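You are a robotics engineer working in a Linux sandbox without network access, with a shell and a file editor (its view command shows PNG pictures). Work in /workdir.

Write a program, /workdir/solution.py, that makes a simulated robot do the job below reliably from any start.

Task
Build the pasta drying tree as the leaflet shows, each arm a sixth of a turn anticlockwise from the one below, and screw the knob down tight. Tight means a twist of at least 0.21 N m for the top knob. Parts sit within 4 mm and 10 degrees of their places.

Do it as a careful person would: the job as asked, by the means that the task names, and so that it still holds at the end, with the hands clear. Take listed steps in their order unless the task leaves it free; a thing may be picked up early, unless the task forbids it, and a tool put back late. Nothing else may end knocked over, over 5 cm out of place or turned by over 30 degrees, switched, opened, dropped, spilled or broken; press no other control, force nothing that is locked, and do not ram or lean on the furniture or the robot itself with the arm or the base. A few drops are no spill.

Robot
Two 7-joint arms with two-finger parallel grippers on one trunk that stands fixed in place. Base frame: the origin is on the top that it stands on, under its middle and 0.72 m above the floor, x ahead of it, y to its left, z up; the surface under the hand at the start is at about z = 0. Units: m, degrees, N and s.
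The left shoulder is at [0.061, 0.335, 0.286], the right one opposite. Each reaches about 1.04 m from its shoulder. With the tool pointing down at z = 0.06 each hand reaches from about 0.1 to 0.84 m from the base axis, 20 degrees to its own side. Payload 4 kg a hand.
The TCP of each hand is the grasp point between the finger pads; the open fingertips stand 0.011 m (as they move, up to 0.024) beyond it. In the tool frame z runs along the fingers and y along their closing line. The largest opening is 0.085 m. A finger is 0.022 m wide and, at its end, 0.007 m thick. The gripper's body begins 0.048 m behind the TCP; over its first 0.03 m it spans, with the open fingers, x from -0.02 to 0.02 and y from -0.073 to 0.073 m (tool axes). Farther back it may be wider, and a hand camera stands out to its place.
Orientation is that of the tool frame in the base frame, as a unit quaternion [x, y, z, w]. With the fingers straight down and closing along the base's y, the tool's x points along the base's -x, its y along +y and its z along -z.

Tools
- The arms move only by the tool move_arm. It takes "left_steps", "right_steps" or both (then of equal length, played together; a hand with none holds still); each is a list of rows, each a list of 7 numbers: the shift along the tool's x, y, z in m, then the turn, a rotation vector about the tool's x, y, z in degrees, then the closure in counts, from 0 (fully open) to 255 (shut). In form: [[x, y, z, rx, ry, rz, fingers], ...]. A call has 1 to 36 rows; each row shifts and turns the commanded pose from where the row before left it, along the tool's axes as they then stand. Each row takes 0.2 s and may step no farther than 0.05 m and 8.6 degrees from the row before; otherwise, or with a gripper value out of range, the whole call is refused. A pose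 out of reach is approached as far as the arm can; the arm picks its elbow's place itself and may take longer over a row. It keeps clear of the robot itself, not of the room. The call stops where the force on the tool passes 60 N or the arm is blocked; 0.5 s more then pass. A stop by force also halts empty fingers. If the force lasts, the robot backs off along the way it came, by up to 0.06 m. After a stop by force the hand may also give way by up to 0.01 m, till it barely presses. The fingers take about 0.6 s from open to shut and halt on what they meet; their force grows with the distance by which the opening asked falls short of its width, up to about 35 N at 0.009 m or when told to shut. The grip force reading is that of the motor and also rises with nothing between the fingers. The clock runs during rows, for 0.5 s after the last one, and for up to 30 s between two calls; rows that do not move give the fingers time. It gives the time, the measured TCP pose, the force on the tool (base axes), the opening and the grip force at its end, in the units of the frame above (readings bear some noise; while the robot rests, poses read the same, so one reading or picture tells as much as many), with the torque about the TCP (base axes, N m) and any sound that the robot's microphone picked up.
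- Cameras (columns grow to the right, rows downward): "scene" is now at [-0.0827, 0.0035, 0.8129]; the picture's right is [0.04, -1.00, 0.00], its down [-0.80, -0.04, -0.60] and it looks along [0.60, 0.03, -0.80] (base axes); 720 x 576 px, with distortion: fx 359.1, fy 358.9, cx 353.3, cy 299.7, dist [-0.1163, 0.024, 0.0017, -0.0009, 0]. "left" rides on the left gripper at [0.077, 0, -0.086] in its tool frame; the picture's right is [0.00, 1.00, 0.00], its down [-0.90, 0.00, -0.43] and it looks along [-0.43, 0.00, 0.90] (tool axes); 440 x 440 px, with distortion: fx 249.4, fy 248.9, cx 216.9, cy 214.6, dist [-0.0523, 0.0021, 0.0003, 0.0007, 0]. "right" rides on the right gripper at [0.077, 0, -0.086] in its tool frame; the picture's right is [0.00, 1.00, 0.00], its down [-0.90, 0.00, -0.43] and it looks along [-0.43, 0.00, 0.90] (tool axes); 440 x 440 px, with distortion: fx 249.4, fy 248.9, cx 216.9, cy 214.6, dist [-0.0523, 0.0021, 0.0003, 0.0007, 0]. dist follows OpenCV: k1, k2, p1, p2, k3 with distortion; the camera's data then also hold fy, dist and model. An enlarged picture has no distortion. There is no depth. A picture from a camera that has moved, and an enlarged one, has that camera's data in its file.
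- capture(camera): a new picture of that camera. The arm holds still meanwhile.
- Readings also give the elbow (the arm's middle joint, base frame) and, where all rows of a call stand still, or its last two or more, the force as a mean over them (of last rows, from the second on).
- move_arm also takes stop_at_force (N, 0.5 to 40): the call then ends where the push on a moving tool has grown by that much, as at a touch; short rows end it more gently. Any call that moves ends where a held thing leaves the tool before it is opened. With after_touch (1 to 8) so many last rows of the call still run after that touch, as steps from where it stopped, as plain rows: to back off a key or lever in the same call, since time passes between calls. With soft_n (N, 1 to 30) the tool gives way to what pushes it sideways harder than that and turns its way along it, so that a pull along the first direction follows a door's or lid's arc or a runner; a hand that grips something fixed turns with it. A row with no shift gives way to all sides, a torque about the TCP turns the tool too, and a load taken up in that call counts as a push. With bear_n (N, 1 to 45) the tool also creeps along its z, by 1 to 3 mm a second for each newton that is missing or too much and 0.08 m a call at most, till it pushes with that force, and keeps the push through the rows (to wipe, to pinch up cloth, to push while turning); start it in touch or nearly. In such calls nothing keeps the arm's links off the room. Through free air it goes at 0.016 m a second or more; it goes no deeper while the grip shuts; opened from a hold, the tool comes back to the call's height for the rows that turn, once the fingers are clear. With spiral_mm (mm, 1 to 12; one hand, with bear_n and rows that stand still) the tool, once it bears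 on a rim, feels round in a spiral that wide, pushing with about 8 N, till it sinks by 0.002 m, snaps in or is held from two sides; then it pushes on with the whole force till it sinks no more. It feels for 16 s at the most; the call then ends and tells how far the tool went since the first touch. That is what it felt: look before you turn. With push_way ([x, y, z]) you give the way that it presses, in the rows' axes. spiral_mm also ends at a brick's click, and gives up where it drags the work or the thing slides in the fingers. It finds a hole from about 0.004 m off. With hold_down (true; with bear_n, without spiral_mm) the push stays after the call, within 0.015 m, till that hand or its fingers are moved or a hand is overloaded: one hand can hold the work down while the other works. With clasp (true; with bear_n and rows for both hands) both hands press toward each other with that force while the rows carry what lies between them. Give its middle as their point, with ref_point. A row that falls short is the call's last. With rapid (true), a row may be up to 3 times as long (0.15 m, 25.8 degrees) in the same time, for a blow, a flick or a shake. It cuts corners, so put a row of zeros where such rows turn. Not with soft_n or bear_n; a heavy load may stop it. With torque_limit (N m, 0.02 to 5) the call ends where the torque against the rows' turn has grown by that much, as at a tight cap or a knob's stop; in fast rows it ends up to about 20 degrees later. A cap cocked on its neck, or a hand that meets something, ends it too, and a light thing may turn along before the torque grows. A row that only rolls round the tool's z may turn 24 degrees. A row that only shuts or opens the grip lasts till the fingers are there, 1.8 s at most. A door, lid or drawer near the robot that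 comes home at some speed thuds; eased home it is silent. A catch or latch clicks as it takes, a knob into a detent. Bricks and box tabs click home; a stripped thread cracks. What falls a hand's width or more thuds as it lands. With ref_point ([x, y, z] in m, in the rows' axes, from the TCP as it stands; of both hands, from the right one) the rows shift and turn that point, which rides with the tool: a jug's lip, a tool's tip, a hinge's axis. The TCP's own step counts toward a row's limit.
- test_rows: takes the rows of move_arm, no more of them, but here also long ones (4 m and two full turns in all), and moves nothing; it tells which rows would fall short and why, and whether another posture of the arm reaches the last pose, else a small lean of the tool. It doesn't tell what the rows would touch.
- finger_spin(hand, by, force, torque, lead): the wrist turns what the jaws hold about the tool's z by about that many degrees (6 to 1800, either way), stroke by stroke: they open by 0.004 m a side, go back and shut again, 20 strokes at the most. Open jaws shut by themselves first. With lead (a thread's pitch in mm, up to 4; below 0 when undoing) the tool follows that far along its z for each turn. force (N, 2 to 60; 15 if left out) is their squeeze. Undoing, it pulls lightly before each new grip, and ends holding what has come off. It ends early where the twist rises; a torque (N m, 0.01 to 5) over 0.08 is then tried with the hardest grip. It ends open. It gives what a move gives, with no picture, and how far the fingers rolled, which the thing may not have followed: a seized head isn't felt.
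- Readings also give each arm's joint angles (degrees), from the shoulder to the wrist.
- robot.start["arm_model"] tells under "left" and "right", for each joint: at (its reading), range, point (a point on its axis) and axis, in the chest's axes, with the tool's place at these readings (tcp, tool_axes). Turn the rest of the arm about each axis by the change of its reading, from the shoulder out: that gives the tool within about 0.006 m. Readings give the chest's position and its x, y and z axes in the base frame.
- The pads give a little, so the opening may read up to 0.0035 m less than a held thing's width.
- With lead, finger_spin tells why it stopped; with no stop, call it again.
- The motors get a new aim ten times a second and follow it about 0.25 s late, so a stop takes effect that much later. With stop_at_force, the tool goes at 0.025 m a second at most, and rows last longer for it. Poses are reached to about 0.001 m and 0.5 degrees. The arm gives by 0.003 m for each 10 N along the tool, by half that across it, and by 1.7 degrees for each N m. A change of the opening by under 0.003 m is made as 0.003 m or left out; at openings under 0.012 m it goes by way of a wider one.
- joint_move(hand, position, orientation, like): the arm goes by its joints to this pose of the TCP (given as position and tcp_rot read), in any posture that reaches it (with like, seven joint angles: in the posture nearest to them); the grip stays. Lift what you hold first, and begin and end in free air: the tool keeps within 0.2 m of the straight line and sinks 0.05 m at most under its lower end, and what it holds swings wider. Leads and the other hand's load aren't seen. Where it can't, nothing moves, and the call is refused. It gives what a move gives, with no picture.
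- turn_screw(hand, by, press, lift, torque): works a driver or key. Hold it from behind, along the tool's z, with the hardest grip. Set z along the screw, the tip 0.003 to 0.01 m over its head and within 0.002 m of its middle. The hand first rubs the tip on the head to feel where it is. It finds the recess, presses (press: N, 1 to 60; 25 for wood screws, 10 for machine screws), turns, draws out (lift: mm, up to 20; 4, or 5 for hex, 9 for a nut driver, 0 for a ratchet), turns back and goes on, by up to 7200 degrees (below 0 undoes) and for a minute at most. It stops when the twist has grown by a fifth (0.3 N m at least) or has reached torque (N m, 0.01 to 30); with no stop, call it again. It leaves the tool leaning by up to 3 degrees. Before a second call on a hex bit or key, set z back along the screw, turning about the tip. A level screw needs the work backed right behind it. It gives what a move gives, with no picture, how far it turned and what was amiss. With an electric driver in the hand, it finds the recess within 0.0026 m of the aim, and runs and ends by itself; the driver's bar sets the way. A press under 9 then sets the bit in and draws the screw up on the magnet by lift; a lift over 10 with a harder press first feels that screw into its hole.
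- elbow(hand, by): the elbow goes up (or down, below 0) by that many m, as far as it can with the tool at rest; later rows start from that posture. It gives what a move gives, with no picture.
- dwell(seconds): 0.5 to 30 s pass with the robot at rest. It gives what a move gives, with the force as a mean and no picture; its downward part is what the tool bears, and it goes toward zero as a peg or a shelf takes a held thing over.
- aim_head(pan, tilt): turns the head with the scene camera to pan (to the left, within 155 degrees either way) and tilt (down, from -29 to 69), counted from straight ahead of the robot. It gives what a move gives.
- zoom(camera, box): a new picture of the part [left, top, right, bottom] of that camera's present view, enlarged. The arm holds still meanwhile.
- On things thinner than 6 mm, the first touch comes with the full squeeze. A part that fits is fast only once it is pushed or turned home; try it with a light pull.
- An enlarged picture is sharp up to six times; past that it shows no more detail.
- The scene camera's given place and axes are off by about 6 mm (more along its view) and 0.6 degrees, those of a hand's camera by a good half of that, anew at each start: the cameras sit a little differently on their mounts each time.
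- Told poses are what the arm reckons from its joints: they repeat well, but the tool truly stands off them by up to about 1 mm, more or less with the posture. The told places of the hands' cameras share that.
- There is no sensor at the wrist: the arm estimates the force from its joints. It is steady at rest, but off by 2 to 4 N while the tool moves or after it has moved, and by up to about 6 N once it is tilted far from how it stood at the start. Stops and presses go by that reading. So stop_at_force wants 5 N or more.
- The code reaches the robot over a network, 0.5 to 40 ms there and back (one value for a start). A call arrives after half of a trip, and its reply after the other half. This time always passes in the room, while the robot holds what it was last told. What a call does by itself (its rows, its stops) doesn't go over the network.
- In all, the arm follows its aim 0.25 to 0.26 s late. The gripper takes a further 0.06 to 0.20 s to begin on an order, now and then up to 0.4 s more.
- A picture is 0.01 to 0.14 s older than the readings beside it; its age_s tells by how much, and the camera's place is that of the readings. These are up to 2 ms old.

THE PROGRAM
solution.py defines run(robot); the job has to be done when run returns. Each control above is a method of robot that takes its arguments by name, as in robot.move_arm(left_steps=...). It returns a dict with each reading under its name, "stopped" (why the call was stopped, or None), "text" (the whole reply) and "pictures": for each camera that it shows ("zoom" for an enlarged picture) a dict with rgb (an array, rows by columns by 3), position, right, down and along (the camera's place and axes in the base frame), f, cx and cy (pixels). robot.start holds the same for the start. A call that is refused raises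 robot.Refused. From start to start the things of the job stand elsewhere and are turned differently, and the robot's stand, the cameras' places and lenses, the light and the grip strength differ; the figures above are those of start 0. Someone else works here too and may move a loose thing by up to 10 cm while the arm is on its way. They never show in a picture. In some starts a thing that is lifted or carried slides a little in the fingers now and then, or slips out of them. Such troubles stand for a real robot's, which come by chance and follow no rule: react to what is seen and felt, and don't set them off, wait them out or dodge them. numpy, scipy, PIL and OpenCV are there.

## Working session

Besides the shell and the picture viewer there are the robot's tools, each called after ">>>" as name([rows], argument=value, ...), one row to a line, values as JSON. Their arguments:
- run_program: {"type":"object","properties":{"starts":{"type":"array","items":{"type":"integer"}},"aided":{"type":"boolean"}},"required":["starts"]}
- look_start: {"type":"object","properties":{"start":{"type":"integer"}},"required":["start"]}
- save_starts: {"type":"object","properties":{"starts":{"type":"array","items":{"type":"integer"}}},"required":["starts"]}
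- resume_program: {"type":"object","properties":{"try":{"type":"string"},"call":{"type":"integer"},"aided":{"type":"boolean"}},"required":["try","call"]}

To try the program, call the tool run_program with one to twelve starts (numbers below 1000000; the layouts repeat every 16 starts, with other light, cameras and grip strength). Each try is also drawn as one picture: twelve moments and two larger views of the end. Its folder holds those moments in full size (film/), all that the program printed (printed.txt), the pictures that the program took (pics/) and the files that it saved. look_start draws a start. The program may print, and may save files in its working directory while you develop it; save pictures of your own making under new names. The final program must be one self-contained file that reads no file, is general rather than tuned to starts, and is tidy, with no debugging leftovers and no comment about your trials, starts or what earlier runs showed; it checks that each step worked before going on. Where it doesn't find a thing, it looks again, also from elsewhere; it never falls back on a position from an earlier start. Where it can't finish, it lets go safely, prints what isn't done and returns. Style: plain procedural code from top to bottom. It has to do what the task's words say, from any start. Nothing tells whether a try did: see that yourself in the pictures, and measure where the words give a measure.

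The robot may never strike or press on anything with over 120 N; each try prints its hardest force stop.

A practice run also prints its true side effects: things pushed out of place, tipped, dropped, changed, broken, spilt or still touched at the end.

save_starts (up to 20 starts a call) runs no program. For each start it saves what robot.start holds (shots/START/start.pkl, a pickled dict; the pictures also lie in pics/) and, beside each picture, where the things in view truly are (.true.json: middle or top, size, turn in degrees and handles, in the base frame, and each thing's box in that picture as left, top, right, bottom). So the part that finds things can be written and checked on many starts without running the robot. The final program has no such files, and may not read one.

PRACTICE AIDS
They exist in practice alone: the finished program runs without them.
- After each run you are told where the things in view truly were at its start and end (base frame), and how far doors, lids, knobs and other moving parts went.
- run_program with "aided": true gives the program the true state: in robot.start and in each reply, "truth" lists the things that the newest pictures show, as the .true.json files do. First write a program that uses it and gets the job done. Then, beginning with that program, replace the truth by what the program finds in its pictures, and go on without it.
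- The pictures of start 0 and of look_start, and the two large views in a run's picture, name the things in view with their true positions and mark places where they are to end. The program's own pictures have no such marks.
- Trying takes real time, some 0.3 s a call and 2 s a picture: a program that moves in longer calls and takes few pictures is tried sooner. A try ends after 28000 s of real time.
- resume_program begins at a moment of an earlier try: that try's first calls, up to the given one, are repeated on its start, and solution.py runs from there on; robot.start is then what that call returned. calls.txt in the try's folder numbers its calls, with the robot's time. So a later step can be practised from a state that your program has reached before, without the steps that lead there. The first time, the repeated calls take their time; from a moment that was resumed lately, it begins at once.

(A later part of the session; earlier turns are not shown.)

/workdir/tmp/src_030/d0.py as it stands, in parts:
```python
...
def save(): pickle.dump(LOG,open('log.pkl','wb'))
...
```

>>> run_program(starts=[136,137,138,139,140,141,142,143])

```text
start 136: the program ran to its end; ended at 789 s after 374 calls; force stops 0; side effects: none; picture: runs/030_start136/film.png
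truly, at the start (base frame, m): pasta tree foot middle [0.534, 0.076, 0.027], turned 20.0 degrees; wooden column middle [0.489, 0.313, 0.023], turned 90.0 degrees; hex spindle middle [0.484, 0.382, 0.022], turned 90.0 degrees; drying arm middle [0.564, -0.377, 0.01], turned -10.0 degrees; spacer ring middle [0.337, 0.387, 0.012], turned -77.0 degrees; drying arm middle [0.45, -0.291, 0.015], turned -1.0 degrees; spacer ring middle [0.585, 0.246, 0.007], turned 119.0 degrees; drying arm middle [0.485, -0.249, 0.015], turned 179.0 degrees; spacer ring middle [0.417, 0.436, 0.015], turned 158.0 degrees; drying arm middle [0.452, -0.205, 0.015], turned -1.0 degrees; spacer ring middle [0.631, 0.413, 0.012], turned 109.0 degrees; drying arm middle [0.487, -0.163, 0.015], turned 179.0 degrees; spacer ring middle [0.567, 0.536, 0.015], turned -92.0 degrees; drying arm middle [0.454, -0.12, 0.015], turned -1.0 degrees; top knob middle [0.363, 0.532, 0.027], turned -70.0 degrees; arm board middle [0.468, -0.227, 0.004], turned 89.0 degrees
truly, at the end (base frame, m): pasta tree foot middle [0.534, 0.076, 0.027], turned 20.0 degrees; wooden column middle [0.534, 0.076, 0.098], turned -164.0 degrees; hex spindle middle [0.534, 0.076, 0.243], turned -159.0 degrees; drying arm middle [0.55, 0.147, 0.319], turned 77.0 degrees; spacer ring middle [0.534, 0.076, 0.249], turned 14.0 degrees; drying arm middle [0.604, 0.096, 0.291], turned 16.0 degrees; spacer ring middle [0.534, 0.076, 0.193], turned 118.0 degrees; drying arm middle [0.589, 0.027, 0.263], turned -42.0 degrees; spacer ring middle [0.534, 0.076, 0.277], turned 51.0 degrees; drying arm middle [0.522, 0.004, 0.235], turned -99.0 degrees; spacer ring middle [0.534, 0.075, 0.221], turned 52.0 degrees; drying arm middle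 [0.476, 0.121, 0.179], turned 141.0 degrees; spacer ring middle [0.534, 0.075, 0.305], turned -137.0 degrees; drying arm middle [0.466, 0.049, 0.207], turned -159.0 degrees; top knob middle [0.534, 0.076, 0.345], turned -145.0 degrees; arm board middle [0.468, -0.227, 0.004], turned 89.0 degrees
The tree is built and its knob is tight.

start 137: the program ran to its end; ended at 1282 s after 667 calls; force stops 0; side effects: none; picture: runs/030_start137/film.png
truly, at the start (base frame, m): pasta tree foot middle [0.534, -0.041, 0.027], turned 29.0 degrees; wooden column middle [0.48, 0.185, 0.023], turned 95.0 degrees; hex spindle middle [0.47, 0.253, 0.022], turned 95.0 degrees; drying arm middle [0.403, -0.477, 0.012], turned -165.0 degrees; spacer ring middle [0.608, 0.381, 0.012], turned -70.0 degrees; drying arm middle [0.454, -0.406, 0.015], turned -3.0 degrees; spacer ring middle [0.446, 0.378, 0.015], turned 32.0 degrees; drying arm middle [0.49, -0.365, 0.015], turned 177.0 degrees; spacer ring middle [0.501, 0.317, 0.015], turned -94.0 degrees; drying arm middle [0.458, -0.32, 0.015], turned -3.0 degrees; spacer ring middle [0.414, 0.32, 0.015], turned -16.0 degrees; drying arm middle [0.494, -0.279, 0.015], turned 177.0 degrees; spacer ring middle [0.384, 0.409, 0.012], turned -149.0 degrees; drying arm middle [0.462, -0.234, 0.015], turned -3.0 degrees; top knob middle [0.358, 0.352, 0.027], turned -131.0 degrees; arm board middle [0.474, -0.342, 0.004], turned 87.0 degrees
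truly, at the end (base frame, m): pasta tree foot middle [0.534, -0.041, 0.027], turned 29.0 degrees; wooden column middle [0.533, -0.041, 0.098], turned -149.0 degrees; hex spindle middle [0.534, -0.041, 0.243], turned 152.0 degrees; drying arm middle [0.535, 0.032, 0.263], turned 88.0 degrees; spacer ring middle [0.534, -0.041, 0.277], turned -110.0 degrees; drying arm middle [0.597, -0.005, 0.235], turned 29.0 degrees; spacer ring middle [0.534, -0.04, 0.249], turned -66.0 degrees; drying arm middle [0.598, -0.075, 0.207], turned -28.0 degrees; spacer ring middle [0.534, -0.04, 0.193], turned -111.0 degrees; drying arm middle [0.537, -0.114, 0.179], turned -87.0 degrees; spacer ring middle [0.533, -0.04, 0.221], turned -91.0 degrees; drying arm middle [0.469, -0.074, 0.319], turned -153.0 degrees; spacer ring middle [0.534, -0.041, 0.305], turned 91.0 degrees; drying arm middle [0.473, 0.0, 0.291], turned 146.0 degrees; top knob middle [0.534, -0.041, 0.345], turned 123.0 degrees; spindle board middle [0.468, 0.276, 0.012], turned 95.0 degrees
Setback: a move was stopped (stopped in row 3 (right hand): the held thing left the tool; the commanded pose is now the measured one).
Setback: a move was stopped (stopped (right hand): the held thing left the tool; the commanded pose is now the measured one).
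Setback: a move was stopped (stopped in row 3 (left hand): the held thing left the tool; the commanded pose is now the measured one).
Setback: the arm is not where it was.
The tree is built and its knob is tight.

start 138: the program ran to its end; ended at 894 s after 455 calls; force stops 0; side effects: none; picture: runs/030_start138/film.png
truly, at the start (base frame, m): pasta tree foot middle [0.577, 0.098, 0.027], turned 80.0 degrees; wooden column middle [0.53, 0.346, 0.023], turned 90.0 degrees; hex spindle middle [0.525, 0.415, 0.022], turned 90.0 degrees; drying arm middle [0.589, -0.285, 0.015], turned -179.0 degrees; spacer ring middle [0.59, 0.294, 0.007], turned 31.0 degrees; drying arm middle [0.554, -0.243, 0.015], turned 1.0 degrees; spacer ring middle [0.501, 0.577, 0.012], turned -62.0 degrees; drying arm middle [0.587, -0.199, 0.015], turned -179.0 degrees; spacer ring middle [0.656, 0.409, 0.015], turned 13.0 degrees; drying arm middle [0.552, -0.157, 0.015], turned 1.0 degrees; spacer ring middle [0.368, 0.409, 0.007], turned -32.0 degrees; drying arm middle [0.585, -0.113, 0.015], turned -179.0 degrees; spacer ring middle [0.671, 0.484, 0.013], turned 67.0 degrees; drying arm middle [0.55, -0.071, 0.015], turned 1.0 degrees; top knob middle [0.373, 0.575, 0.019], turned 109.0 degrees; spindle board middle [0.525, 0.44, 0.012], turned 90.0 degrees
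truly, at the end (base frame, m): pasta tree foot middle [0.577, 0.098, 0.027], turned 80.0 degrees; wooden column middle [0.577, 0.098, 0.098], turned -159.0 degrees; hex spindle middle [0.577, 0.098, 0.243], turned 142.0 degrees; drying arm middle [0.508, 0.075, 0.319], turned -162.0 degrees; spacer ring middle [0.577, 0.098, 0.193], turned 44.0 degrees; drying arm middle [0.524, 0.148, 0.291], turned 137.0 degrees; spacer ring middle [0.577, 0.097, 0.305], turned -148.0 degrees; drying arm middle [0.591, 0.169, 0.263], turned 79.0 degrees; spacer ring middle [0.577, 0.097, 0.221], turned -31.0 degrees; drying arm middle [0.645, 0.124, 0.235], turned 21.0 degrees; spacer ring middle [0.577, 0.098, 0.249], turned -165.0 degrees; drying arm middle [0.635, 0.052, 0.207], turned -38.0 degrees; spacer ring middle [0.577, 0.098, 0.277], turned 21.0 degrees; drying arm middle [0.568, 0.025, 0.179], turned -98.0 degrees; top knob middle [0.577, 0.098, 0.345], turned -16.0 degrees; arm board middle [0.569, -0.178, 0.004], turned 91.0 degrees
The tree is built and its knob is tight.

start 139: the program ran to its end; ended at 807 s after 399 calls; force stops 0; side effects: none; picture: runs/030_start139/film.png
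truly, at the start (base frame, m): pasta tree foot middle [0.491, -0.023, 0.027], turned 93.0 degrees; wooden column middle [0.468, 0.191, 0.023], turned 91.0 degrees; hex spindle middle [0.462, 0.26, 0.022], turned 91.0 degrees; drying arm middle [0.491, -0.449, 0.015], turned -177.0 degrees; spacer ring middle [0.591, 0.399, 0.015], turned 129.0 degrees; drying arm middle [0.455, -0.408, 0.015], turned 3.0 degrees; spacer ring middle [0.609, 0.351, 0.012], turned -155.0 degrees; drying arm middle [0.487, -0.363, 0.015], turned -177.0 degrees; spacer ring middle [0.577, 0.15, 0.012], turned -18.0 degrees; drying arm middle [0.45, -0.322, 0.015], turned 3.0 degrees; spacer ring middle [0.476, 0.42, 0.013], turned -164.0 degrees; drying arm middle [0.482, -0.277, 0.015], turned -177.0 degrees; spacer ring middle [0.535, 0.407, 0.015], turned -167.0 degrees; drying arm middle [0.446, -0.236, 0.015], turned 3.0 degrees; top knob middle [0.341, 0.347, 0.027], turned 60.0 degrees; arm board middle [0.468, -0.343, 0.004], turned 93.0 degrees
truly, at the end (base frame, m): pasta tree foot middle [0.491, -0.023, 0.027], turned 93.0 degrees; wooden column middle [0.491, -0.023, 0.098], turned 154.0 degrees; hex spindle middle [0.491, -0.023, 0.243], turned 156.0 degrees; drying arm middle [0.429, -0.062, 0.319], turned -148.0 degrees; spacer ring middle [0.492, -0.023, 0.277], turned 60.0 degrees; drying arm middle [0.428, 0.013, 0.291], turned 150.0 degrees; spacer ring middle [0.491, -0.023, 0.221], turned -162.0 degrees; drying arm middle [0.488, 0.05, 0.263], turned 93.0 degrees; spacer ring middle [0.491, -0.023, 0.193], turned -28.0 degrees; drying arm middle [0.551, 0.02, 0.235], turned 35.0 degrees; spacer ring middle [0.491, -0.023, 0.305], turned 132.0 degrees; drying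 arm middle [0.558, -0.052, 0.207], turned -24.0 degrees; spacer ring middle [0.491, -0.022, 0.249], turned 127.0 degrees; drying arm middle [0.5, -0.096, 0.179], turned -84.0 degrees; top knob middle [0.491, -0.023, 0.345], turned -74.0 degrees
The tree is built and its knob is tight.

start 140: the program ran to its end; ended at 583 s after 389 calls; force stops 0; side effects: none; picture: runs/030_start140/film.png
truly, at the start (base frame, m): pasta tree foot middle [0.576, 0.109, 0.027], turned -1.0 degrees; wooden column middle [0.545, 0.349, 0.023], turned 88.0 degrees; hex spindle middle [0.543, 0.418, 0.022], turned 88.0 degrees; drying arm middle [0.562, -0.298, 0.015], turned 180.0 degrees; spacer ring middle [0.681, 0.362, 0.015], turned -168.0 degrees; drying arm middle [0.528, -0.255, 0.015], turned 0.0 degrees; spacer ring middle [0.682, 0.496, 0.015], turned 173.0 degrees; drying arm middle [0.562, -0.212, 0.015], turned 180.0 degrees; spacer ring middle [0.468, 0.569, 0.015], turned 95.0 degrees; drying arm middle [0.529, -0.169, 0.015], turned 0.0 degrees; spacer ring middle [0.618, 0.545, 0.015], turned 180.0 degrees; drying arm middle [0.563, -0.126, 0.015], turned 180.0 degrees; spacer ring middle [0.428, 0.475, 0.015], turned 80.0 degrees; drying arm middle [0.529, -0.083, 0.015], turned 0.0 degrees; top knob middle [0.388, 0.218, 0.015], turned -77.0 degrees; spindle board middle [0.545, 0.443, 0.012], turned 88.0 degrees
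truly, at the end (base frame, m): pasta tree foot middle [0.576, 0.109, 0.027], turned -1.0 degrees; wooden column middle [0.576, 0.109, 0.098], turned 179.0 degrees; hex spindle middle [0.576, 0.109, 0.243], turned 178.0 degrees; drying arm middle [0.562, -0.298, 0.015], turned 180.0 degrees; spacer ring middle [0.576, 0.108, 0.193], turned -167.0 degrees; drying arm middle [0.504, 0.111, 0.287], turned 178.0 degrees; spacer ring middle [0.577, 0.11, 0.249], turned 144.0 degrees; drying arm middle [0.542, 0.173, 0.259], turned 118.0 degrees; spacer ring middle [0.507, 0.39, 0.02], turned 89.0 degrees; drying arm middle [0.614, 0.172, 0.231], turned 59.0 degrees; spacer ring middle [0.577, 0.11, 0.278], turned 127.0 degrees; drying arm middle [0.649, 0.109, 0.204], turned -1.0 degrees; spacer ring middle [0.577, 0.109, 0.221], turned -14.0 degrees; drying arm middle [0.612, 0.046, 0.178], turned -61.0 degrees; top knob middle [0.388, 0.218, 0.015], turned -77.0 degrees; arm board middle [0.546, -0.191, 0.004], turned 90.0 degrees
Setback: a move was stopped (stopped (left hand): the held thing left the tool; the commanded pose is now the measured one).
Setback: no ring is within reach.
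Setback: no ring is within reach.
Setback: no ring is within reach.
Setback: no ring is within reach.
Setback: no ring is within reach.
Setback: no ring is within reach.
Setback: no ring is within reach.
Setback: no ring is within reach.
Not done, because no ring is within reach. Still to fit: ring, arm, knob. The knob is not tight.

start 141: the program ran to its end; ended at 1021 s after 522 calls; force stops 0; side effects: none; picture: runs/030_start141/film.png
truly, at the start (base frame, m): pasta tree foot middle [0.274, 0.267, 0.027], turned -109.0 degrees; wooden column middle [0.247, 0.481, 0.023], turned 95.0 degrees; hex spindle middle [0.236, 0.549, 0.022], turned 95.0 degrees; drying arm middle [0.19, -0.224, 0.007], turned 177.0 degrees; spacer ring middle [0.253, 0.619, 0.015], turned -139.0 degrees; drying arm middle [0.354, -0.131, 0.014], turned -3.0 degrees; spacer ring middle [0.372, 0.687, 0.012], turned -71.0 degrees; drying arm middle [0.265, -0.076, 0.015], turned -178.0 degrees; spacer ring middle [0.377, 0.616, 0.013], turned 162.0 degrees; drying arm middle [0.229, -0.034, 0.015], turned 2.0 degrees; drying arm middle [0.261, 0.01, 0.015], turned -178.0 degrees; spacer ring middle [0.091, 0.63, 0.015], turned 124.0 degrees; drying arm middle [0.226, 0.052, 0.015], turned 2.0 degrees; top knob middle [0.027, 0.707, 0.019], turned -144.0 degrees; spindle board middle [0.235, 0.574, 0.012], turned 95.0 degrees; arm board middle [0.247, -0.055, 0.004], turned 92.0 degrees
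truly, at the end (base frame, m): pasta tree foot middle [0.274, 0.267, 0.027], turned -109.0 degrees; wooden column middle [0.274, 0.267, 0.098], turned 130.0 degrees; hex spindle middle [0.274, 0.267, 0.243], turned 136.0 degrees; drying arm middle [0.252, 0.197, 0.319], turned -107.0 degrees; spacer ring middle [0.274, 0.267, 0.221], turned 15.0 degrees; drying arm middle [0.202, 0.253, 0.291], turned -169.0 degrees; spacer ring middle [0.274, 0.267, 0.305], turned 90.0 degrees; drying arm middle [0.224, 0.321, 0.263], turned 133.0 degrees; spacer ring middle [0.273, 0.267, 0.249], turned 85.0 degrees; drying arm middle [0.294, 0.337, 0.235], turned 74.0 degrees; spacer ring middle [0.274, 0.268, 0.193], turned -38.0 degrees; drying arm middle [0.344, 0.286, 0.207], turned 15.0 degrees; spacer ring middle [0.273, 0.266, 0.277], turned 75.0 degrees; drying arm middle [0.327, 0.217, 0.179], turned -43.0 degrees; top knob middle [0.274, 0.267, 0.345], turned -172.0 degrees; spindle board middle [0.235, 0.575, 0.012], turned 95.0 degrees
Setback: a move was stopped (stopped (left hand): the held thing left the tool; the commanded pose is now the measured one).
Setback: a move was stopped (stopped (left hand): the held thing left the tool; the commanded pose is now the measured one).
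Setback: the ring lies otherwise than it seemed.
The tree is built and its knob is tight.

start 142: the program ran to its end; ended at 812 s after 414 calls; force stops 0; side effects: none; picture: runs/030_start142/film.png
truly, at the start (base frame, m): pasta tree foot middle [0.59, 0.147, 0.027], turned 160.0 degrees; wooden column middle [0.53, 0.346, 0.023], turned 90.0 degrees; hex spindle middle [0.525, 0.415, 0.022], turned 90.0 degrees; drying arm middle [0.535, -0.31, 0.015], turned 175.0 degrees; spacer ring middle [0.661, 0.321, 0.015], turned 72.0 degrees; drying arm middle [0.505, -0.264, 0.015], turned -5.0 degrees; spacer ring middle [0.378, 0.387, 0.012], turned -48.0 degrees; drying arm middle [0.543, -0.225, 0.015], turned 175.0 degrees; spacer ring middle [0.61, 0.301, 0.012], turned -20.0 degrees; drying arm middle [0.514, -0.179, 0.015], turned -5.0 degrees; spacer ring middle [0.495, 0.55, 0.015], turned 10.0 degrees; drying arm middle [0.552, -0.139, 0.015], turned 175.0 degrees; spacer ring middle [0.375, 0.582, 0.007], turned -83.0 degrees; drying arm middle [0.522, -0.093, 0.015], turned -5.0 degrees; top knob middle [0.68, 0.586, 0.019], turned 2.0 degrees; pasta tree leaflet middle [0.229, 0.051, 0.133], turned 100.0 degrees
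truly, at the end (base frame, m): pasta tree foot middle [0.59, 0.147, 0.027], turned 160.0 degrees; wooden column middle [0.59, 0.147, 0.098], turned -142.0 degrees; hex spindle middle [0.59, 0.147, 0.243], turned 162.0 degrees; drying arm middle [0.533, 0.102, 0.319], turned -142.0 degrees; spacer ring middle [0.59, 0.147, 0.221], turned 62.0 degrees; drying arm middle [0.523, 0.176, 0.291], turned 157.0 degrees; spacer ring middle [0.59, 0.147, 0.249], turned -166.0 degrees; drying arm middle [0.579, 0.219, 0.263], turned 99.0 degrees; spacer ring middle [0.589, 0.147, 0.193], turned -18.0 degrees; drying arm middle [0.646, 0.195, 0.235], turned 40.0 degrees; spacer ring middle [0.59, 0.147, 0.277], turned -16.0 degrees; drying arm middle [0.659, 0.124, 0.207], turned -18.0 degrees; spacer ring middle [0.59, 0.147, 0.305], turned 151.0 degrees; drying arm middle [0.606, 0.076, 0.179], turned -77.0 degrees; top knob middle [0.59, 0.147, 0.345], turned -83.0 degrees; arm board middle [0.529, -0.202, 0.004], turned 85.0 degrees
The tree is built and its knob is tight.

start 143: the program ran to its end; ended at 820 s after 406 calls; force stops 0; side effects: none; picture: runs/030_start143/film.png
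truly, at the start (base frame, m): pasta tree foot middle [0.456, 0.115, 0.027], turned 86.0 degrees; wooden column middle [0.454, 0.313, 0.023], turned 85.0 degrees; hex spindle middle [0.456, 0.382, 0.022], turned 85.0 degrees; drying arm middle [0.544, -0.388, 0.01], turned 0.0 degrees; spacer ring middle [0.578, 0.322, 0.015], turned -32.0 degrees; drying arm middle [0.495, -0.315, 0.015], turned 2.0 degrees; spacer ring middle [0.572, 0.243, 0.007], turned 31.0 degrees; drying arm middle [0.527, -0.271, 0.015], turned -178.0 degrees; spacer ring middle [0.395, 0.516, 0.015], turned 12.0 degrees; drying arm middle [0.492, -0.229, 0.015], turned 2.0 degrees; spacer ring middle [0.508, 0.483, 0.015], turned 128.0 degrees; drying arm middle [0.634, -0.096, 0.012], turned 78.0 degrees; spacer ring middle [0.559, 0.516, 0.015], turned -161.0 degrees; drying arm middle [0.49, -0.143, 0.015], turned 2.0 degrees; top knob middle [0.592, 0.417, 0.027], turned 4.0 degrees; spindle board middle [0.459, 0.407, 0.012], turned 85.0 degrees
truly, at the end (base frame, m): pasta tree foot middle [0.456, 0.115, 0.027], turned 86.0 degrees; wooden column middle [0.456, 0.115, 0.098], turned 148.0 degrees; hex spindle middle [0.456, 0.115, 0.243], turned -149.0 degrees; drying arm middle [0.451, 0.042, 0.319], turned -94.0 degrees; spacer ring middle [0.456, 0.114, 0.221], turned -47.0 degrees; drying arm middle [0.39, 0.085, 0.291], turned -155.0 degrees; spacer ring middle [0.456, 0.115, 0.193], turned 10.0 degrees; drying arm middle [0.394, 0.154, 0.263], turned 148.0 degrees; spacer ring middle [0.456, 0.115, 0.277], turned -105.0 degrees; drying arm middle [0.458, 0.188, 0.235], turned 89.0 degrees; spacer ring middle [0.456, 0.115, 0.249], turned 86.0 degrees; drying arm middle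 [0.519, 0.152, 0.207], turned 30.0 degrees; spacer ring middle [0.457, 0.115, 0.305], turned 141.0 degrees; drying arm middle [0.52, 0.081, 0.179], turned -28.0 degrees; top knob middle [0.456, 0.115, 0.345], turned -69.0 degrees; arm board middle [0.51, -0.25, 0.004], turned 92.0 degrees
The tree is built and its knob is tight.
```

View /workdir/runs/030_start140/film.png

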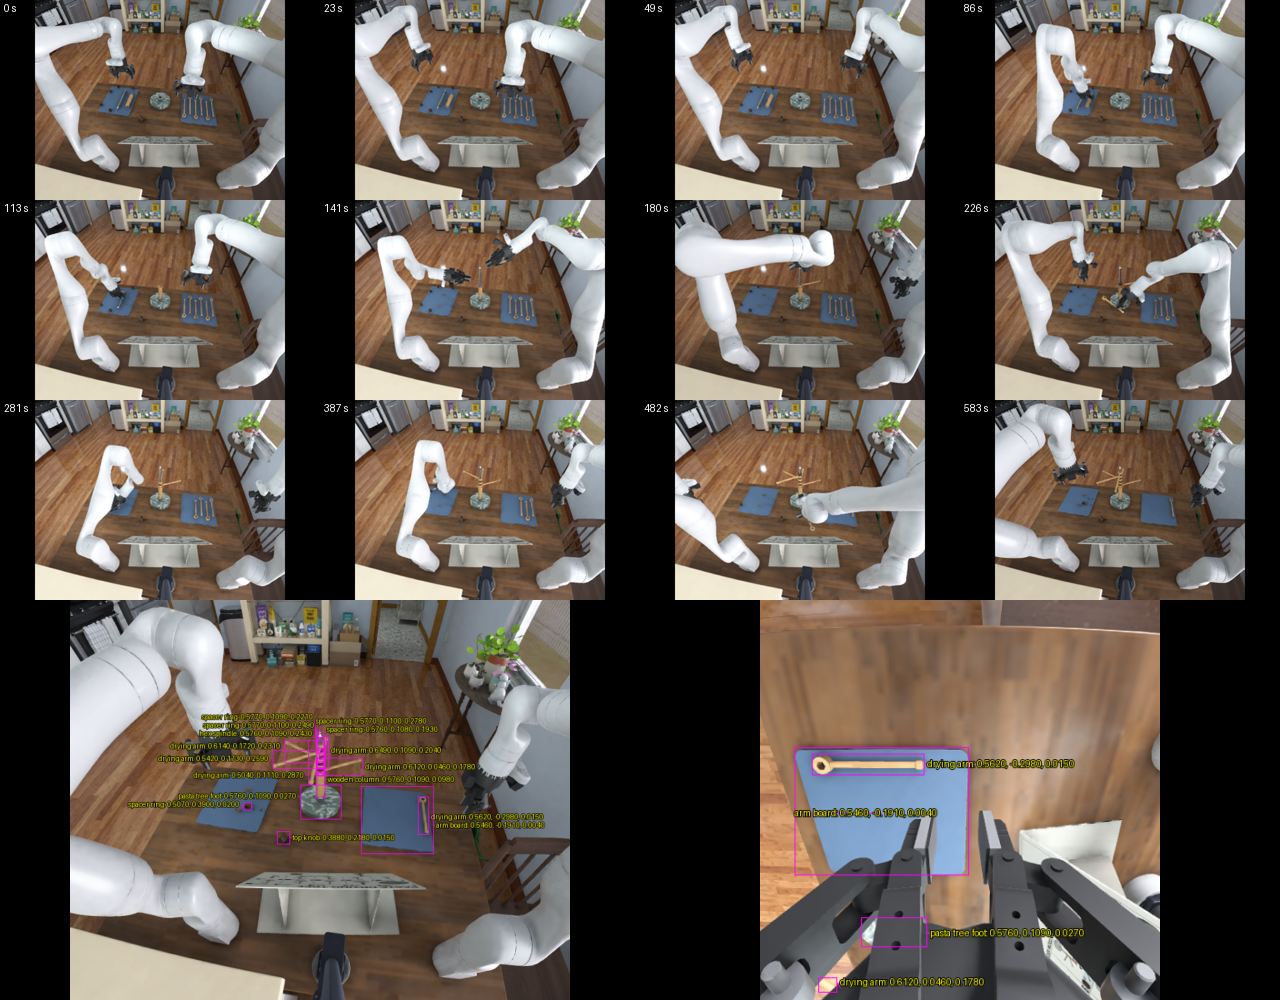

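```bash
cd /workdir; ls runs/030_start140 runs/030_start140/film; ls runs/030_start140/pics | tail -30; tail -60 runs/030_start140/calls.txt | cut -c1-220; cat off.py lv2.py src/dev.py src/dev2.py
```

```text
runs/030_start140:
calls.txt
film
film.png
pics
printed.txt
solution.py

runs/030_start140/film:
00_0s.png
01_23s.png
02_49s.png
03_86s.png
04_113s.png
05_141s.png
06_180s.png
07_226s.png
08_281s.png
09_387s.png
10_482s.png
11_583s.png
407_zoom.json
407_zoom.png
410_zoom.json
410_zoom.png
411_zoom.json
411_zoom.png
414_zoom.json
414_zoom.png
415_zoom.json
415_zoom.png
419_zoom.json
419_zoom.png
420_zoom.json
420_zoom.png
423_zoom.json
423_zoom.png
424_zoom.json
424_zoom.png
427_zoom.json
427_zoom.png
428_zoom.json
428_zoom.png
431_zoom.json
431_zoom.png
432_zoom.json
432_zoom.png
435_zoom.json
435_zoom.png
436_zoom.json
436_zoom.png
324 503.8 s joint_move
325 506.6 s joint_move
326 508.6 s joint_move
327 511.5 s joint_move
328 513.6 s joint_move
329 516.0 s joint_move
330 518.1 s joint_move
331 520.2 s joint_move
332 520.2 s zoom
333 521.3 s move_arm
334 522.0 s move_arm
335 523.9 s move_arm
336 525.9 s move_arm
337 526.8 s move_arm
338 528.1 s move_arm
339 528.1 s zoom
340 529.2 s move_arm
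341 531.9 s joint_move
342 535.0 s joint_move
343 535.0 s zoom
344 536.4 s move_arm
345 537.9 s move_arm
346 539.1 s move_arm
347 540.2 s move_arm
348 540.2 s zoom
349 542.9 s joint_move
350 544.2 s joint_move
351 544.9 s move_arm
352 546.3 s move_arm
353 548.9 s joint_move
354 548.9 s zoom
355 549.3 s zoom
356 551.4 s move_arm
357 555.0 s joint_move
358 555.0 s zoom
359 555.3 s zoom
360 557.6 s move_arm
361 558.4 s joint_move
362 558.4 s zoom
363 558.7 s zoom
364 561.0 s move_arm
365 564.8 s joint_move
366 564.9 s zoom
367 565.2 s zoom
368 567.3 s move_arm
369 568.0 s joint_move
370 568.1 s zoom
371 568.5 s zoom
372 570.5 s move_arm
373 574.2 s joint_move
374 574.3 s zoom
375 574.7 s zoom
376 576.6 s move_arm
377 577.4 s joint_move
378 577.4 s zoom
379 577.8 s zoom
380 580.0 s move_arm
381 582.2 s joint_move
382 582.2 s zoom
383 582.7 s zoom
# offline helpers
import pickle,json,glob,sys,types
def load(*extra):
    return ''.join(open('/workdir/src/'+f).read() for f in ('a_base.py','b_shapes.py','c_kin.py','d_plan.py','e_vision.py','f_find.py')+extra)
def start_of(n): return pickle.load(open(f'/workdir/shots/{n}/start.pkl','rb'))
def at_call(g,run,call):
    """restore program state into namespace g just before call+1"""
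    C=pickle.load(open(f'/workdir/runs/{run}/calls.pkl','rb')); S=pickle.load(open(f'/workdir/runs/{run}/states.pkl','rb'))
    st=pickle.loads(S[min(S)])[2]; w,a,_=pickle.loads(S[call]); g['world'].clear(); g['world'].update(w); g['arms'].update(a)
    r=[c[3] for c in C if c[0] and c[0]<=call and 'left_position' in c[3]]
    g['now']['readings']=r[-1] if r else st
    g['now']['robot']=types.SimpleNamespace(start=st)
    return C,st
def calls(run,a,b,hand=None):
    for c in pickle.load(open(f'/workdir/runs/{run}/calls.pkl','rb')):
        if c[0] and a<=c[0]<=b:
            h=hand or c[2].get('hand') or c[2].get('camera') or ('left' if 'left_steps' in c[2] else 'right')
            r=c[3]; print(c[0],c[1],h,r.get('time',''),r.get(h+'_position',''),r.get(h+'_finger_gap',''),r.get(h+'_force',''),(r.get('stopped') or '')[:70])
# lv2.py cols scale run:id ... ; draws fits (kind None -> given kind by @kind)
import sys,pickle
from lv import *
ims=[];lab=[];C={}
for a in sys.argv[3:]:
    a,_,kd=a.partition('@'); r,i=a.split(':')
    if r not in C: C[r]=pickle.load(open(f'runs/{r}/log.pkl','rb'))
    l=C[r][int(i)]; im=l['rgb'].copy(); t=a[4:]
    for k,f in enumerate(l['fits']):
        kk=f['kind'] or kd
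        if kk and kk!='-' and kd!='-' and f['T'] is not None: draw(l,kk,f['T'],im,[(255,0,0),(0,255,0),(255,0,255)][k%3]); t+=' %s %.2f'%(kk[:3],f['score'])
    ims.append(im); lab.append(t)
mont(ims,int(sys.argv[1]),'tmp/a.png',float(sys.argv[2]),lab)
# ======== development aids
import pickle, time, copy, os
np.set_printoptions(precision=4, suppress=True, linewidth=200, legacy='1.25')
LOG = []; STATES = {}; CALLS = []
class Proxy:
    def __init__(s, robot, first=0):
        s.robot = robot; s.start = robot.start; s.Refused = robot.Refused; now['calls'] = first
    def __getattr__(s, name):
        def call(**k):
            STATES[now['calls']] = pickle.dumps((world, arms, s.start if not STATES else None))
            try: r = getattr(s.robot, name)(**k)
            except s.Refused as e:
                trace('refused', name, str(e)[:100]); CALLS.append((None, name, k, str(e))); raise
            now['calls'] += 1
            if r.get('truth'): now['truth'] = r['truth']
            CALLS.append((now['calls'], name, k, {a: b for a, b in r.items() if a != 'pictures'}))
            for l in r.get('text', '').split('\n'):
                if any(w in l.lower() for w in ('sound', 'thud', 'heard', 'click', 'crack', 'microphone')): trace('SOUND', l[:150], [x for x in r if 'sound' in x])
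            if r.get('stopped') and 'as much as was asked' not in r['stopped']: trace('STOP', name, r['stopped'][:150])
            return r
        return call
def resume(robot):
    """Restores the state of an earlier try if this run was resumed from one."""
    if robot.start['time'] < 0.2 or not os.path.exists('/workdir/resume.txt'): return None
    run, call = open('/workdir/resume.txt').read().split()
    S = pickle.load(open(f'/workdir/runs/{run}/states.pkl', 'rb'))
    w, a, _ = pickle.loads(S[int(call)]); world.update(w); arms.update(a)
    p = Proxy(robot, int(call)); p.start = pickle.loads(S[min(S)])[2]
    now['robot'] = p; note(robot.start)
    if 'readings' not in now: now['readings'] = p.move_arm(left_steps=[[0] * 6 + [counts(arms['left']['asked'])]])
    return p
_zoom = zoom
def zoom(camera, box):
    v = _zoom(camera, box); v['id'] = len(LOG)
    LOG.append({k: v[k] for k in ('rgb', 'hand', 'told', 'pose', 'f', 'centre', 'hands')}); LOG[-1].update(fits=[], time=now['readings']['time'], truth=now.get('truth'), call=now.get('calls'))
    return v
def kind_of(shape):
    return next((k for k, s in SHAPES.items() if s is shape), None)
_search = search
def search(v, shape, guesses, radius, give):
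    T, s = _search(v, shape, guesses, radius, give)
    if 'id' in v: LOG[v['id']]['fits'].append(dict(kind=kind_of(shape), T=T, score=s, guesses=guesses, radius=radius, give=give))
    return T, s
def say(hand, tag=''):
    r = now['readings']
    extra = [l for l in r['text'].split('\n') if l and not l.startswith(('left_', 'right_', 'chest', 'head', 'time', 'left joints', 'right joints'))]
    print(f"  [{now.get('calls')}] {r['time']}", tag, hand, r[hand + '_position'], 'F', r[hand + '_force'], 'M', r[hand + '_torque'], 'gap', r[hand + '_finger_gap'], r['stopped'] or '', extra or '')
def lean(T): return np.degrees(np.arccos(np.clip(T[..., 2, 2], -1, 1)))
def show(T):
    return '%s lean %.1f head %.1f' % ((T[:3, 3] * 1000).round(1), lean(T), heading(T))
def save():
    pickle.dump(LOG, open('log.pkl', 'wb')); pickle.dump(STATES, open('states.pkl', 'wb')); pickle.dump(CALLS, open('calls.pkl', 'wb'))

# ======== development wrappers
import traceback
def trace(*a): TRACE.write(' '.join(str(x) for x in (f"[{now.get('calls')} {now['readings']['time']:.0f}]",)+a)+'\n'); TRACE.flush()
TRACE=open('trace.txt','w')
def wrapfn(name,after):
    f=globals()[name]
    def g(*a,**k):
        try: r=f(*a,**k)
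        except Setback as e:
            if not getattr(e,'told',0): trace('!!',name,e); e.told=1
            raise
        try: t=after(r,*a,**k)
        except Exception as e: t=None if name=='travel' else 'wrapper failed %r'%e
        if t: trace(name,t)
        return r
    globals()[name]=g
def _ident(r,view,c,radius):
    LOG[view['id']]['fits'].append(dict(kind=r[1],T=r[2],score=r[0])); LOG[view['id']].update(cands=c,radius=radius,mats=list(world['mats']),built=copy.deepcopy(world['built']),wood=world['wood'])
    return '#%d %.2f %s %s'%(view['id'],r[0],r[1],show(r[2]) if r[1] else '')
wrapfn('identify',_ident)
wrapfn('hover',lambda r,spot,*a,**k:'%s %s'%(r,spot.round(2)))
wrapfn('close_on',lambda r,h,k,p,g,t:'%s %s grip %d gap %.4f toolz %s F %s'%(h,k,[x is g for x in GRIPS[k]].index(True),opening(h),t[:3,2].round(2),now['readings'][h+'_force']))
wrapfn('check_load',lambda r,h,v=None:'#%d %s %.2f %s'%(len(LOG)-1,h,r,show(inv(arms[h]['load']['held']))))
wrapfn('sight_seat',lambda r,h,k,g:'#%d %s tip %.2f moved %s aim %.1f'%(len(LOG)-1,k,LOG[-1]['fits'][0]['score'],show(inv(g)@r[0]),heading(r[1])-heading(r[0])))
wrapfn('lower',lambda r,h,a:'%s rest %.1f gap %.4f F %s %s'%(h,r*1000,opening(h),now['readings'][h+'_force'],(now['readings']['stopped'] or '')[:60]))
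wrapfn('look_on_tree',lambda r,h,k,a,hs:'#%d %s %.2f %s'%(len(LOG)-1,k,max(f['score'] for f in LOG[-1]['fits']),None if r is None else show(inv(a)@r)))
wrapfn('spin_knob',lambda r,h,by,tq:'%s %s %s'%(by,tq,[l for l in now['readings']['text'].split('\n') if l.startswith(('fingers','stopped','strokes'))]))
wrapfn('arm_offsets',lambda r:'#%d %s'%(len(LOG)-1,np.round(r,1)))
wrapfn('add_next_part',lambda r:'=== %d %s cpu %d'%(len(world['built'])-1,world['built'][-1]['kind'],time.process_time()))
for n in ('put_down','confirm_last','find_tree','hand_over','survey'): wrapfn(n,lambda r,*a:'done')
for n in ('pick','travel','fit_part','screw_knob','settle'): wrapfn(n,lambda r,*a:None)
_run=run
def run(robot):
    try:
        if resume(robot):
            try:
                world.update(tight=world.get('tight',False)); take_stock()
                while not world['tight']: persist(add_next_part if len(world['built'])<=len(STEPS) else screw_knob)
                persist(true_up)
            except Setback as e: print('Not done',e)
            clear_away()
        else: _run(Proxy(robot))
    except Exception: print(traceback.format_exc()[-900:])
    finally: save()
```

```bash
cd /workdir && ls runs/030_start140/pics/*.png | tail -22; cat runs/030_start140/pics/436_zoom.json; python3 - <<'E'
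from PIL import Image
import glob
fs=sorted(glob.glob('/workdir/runs/030_start140/pics/*.png'))[-20:]
ims=[Image.open(f).convert('RGB').resize((320,320)) for f in fs]
M=Image.new('RGB',(320*5,320*4))
for i,im in enumerate(ims): M.paste(im,(320*(i%5),320*(i//5)))
M.save('/workdir/tmp/a.png')
E
```

```text
runs/030_start140/pics/366_zoom.png
runs/030_start140/pics/372_zoom.png
runs/030_start140/pics/383_zoom.png
runs/030_start140/pics/390_zoom.png
runs/030_start140/pics/394_zoom.png
runs/030_start140/pics/400_zoom.png
runs/030_start140/pics/406_zoom.png
runs/030_start140/pics/407_zoom.png
runs/030_start140/pics/410_zoom.png
runs/030_start140/pics/411_zoom.png
runs/030_start140/pics/414_zoom.png
runs/030_start140/pics/415_zoom.png
runs/030_start140/pics/419_zoom.png
runs/030_start140/pics/420_zoom.png
runs/030_start140/pics/423_zoom.png
runs/030_start140/pics/424_zoom.png
runs/030_start140/pics/427_zoom.png
runs/030_start140/pics/428_zoom.png
runs/030_start140/pics/431_zoom.png
runs/030_start140/pics/432_zoom.png
runs/030_start140/pics/435_zoom.png
runs/030_start140/pics/436_zoom.png
{"position": [0.3862, 0.3204, 0.5194], "right": [0.5008, -0.8656, -0.0014], "down": [-0.8617, -0.4987, 0.0939], "along": [-0.082, -0.0458, -0.9956], "f": 1454.9, "cx": 246.4, "cy": 807.3, "age_s": 0.035}
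```

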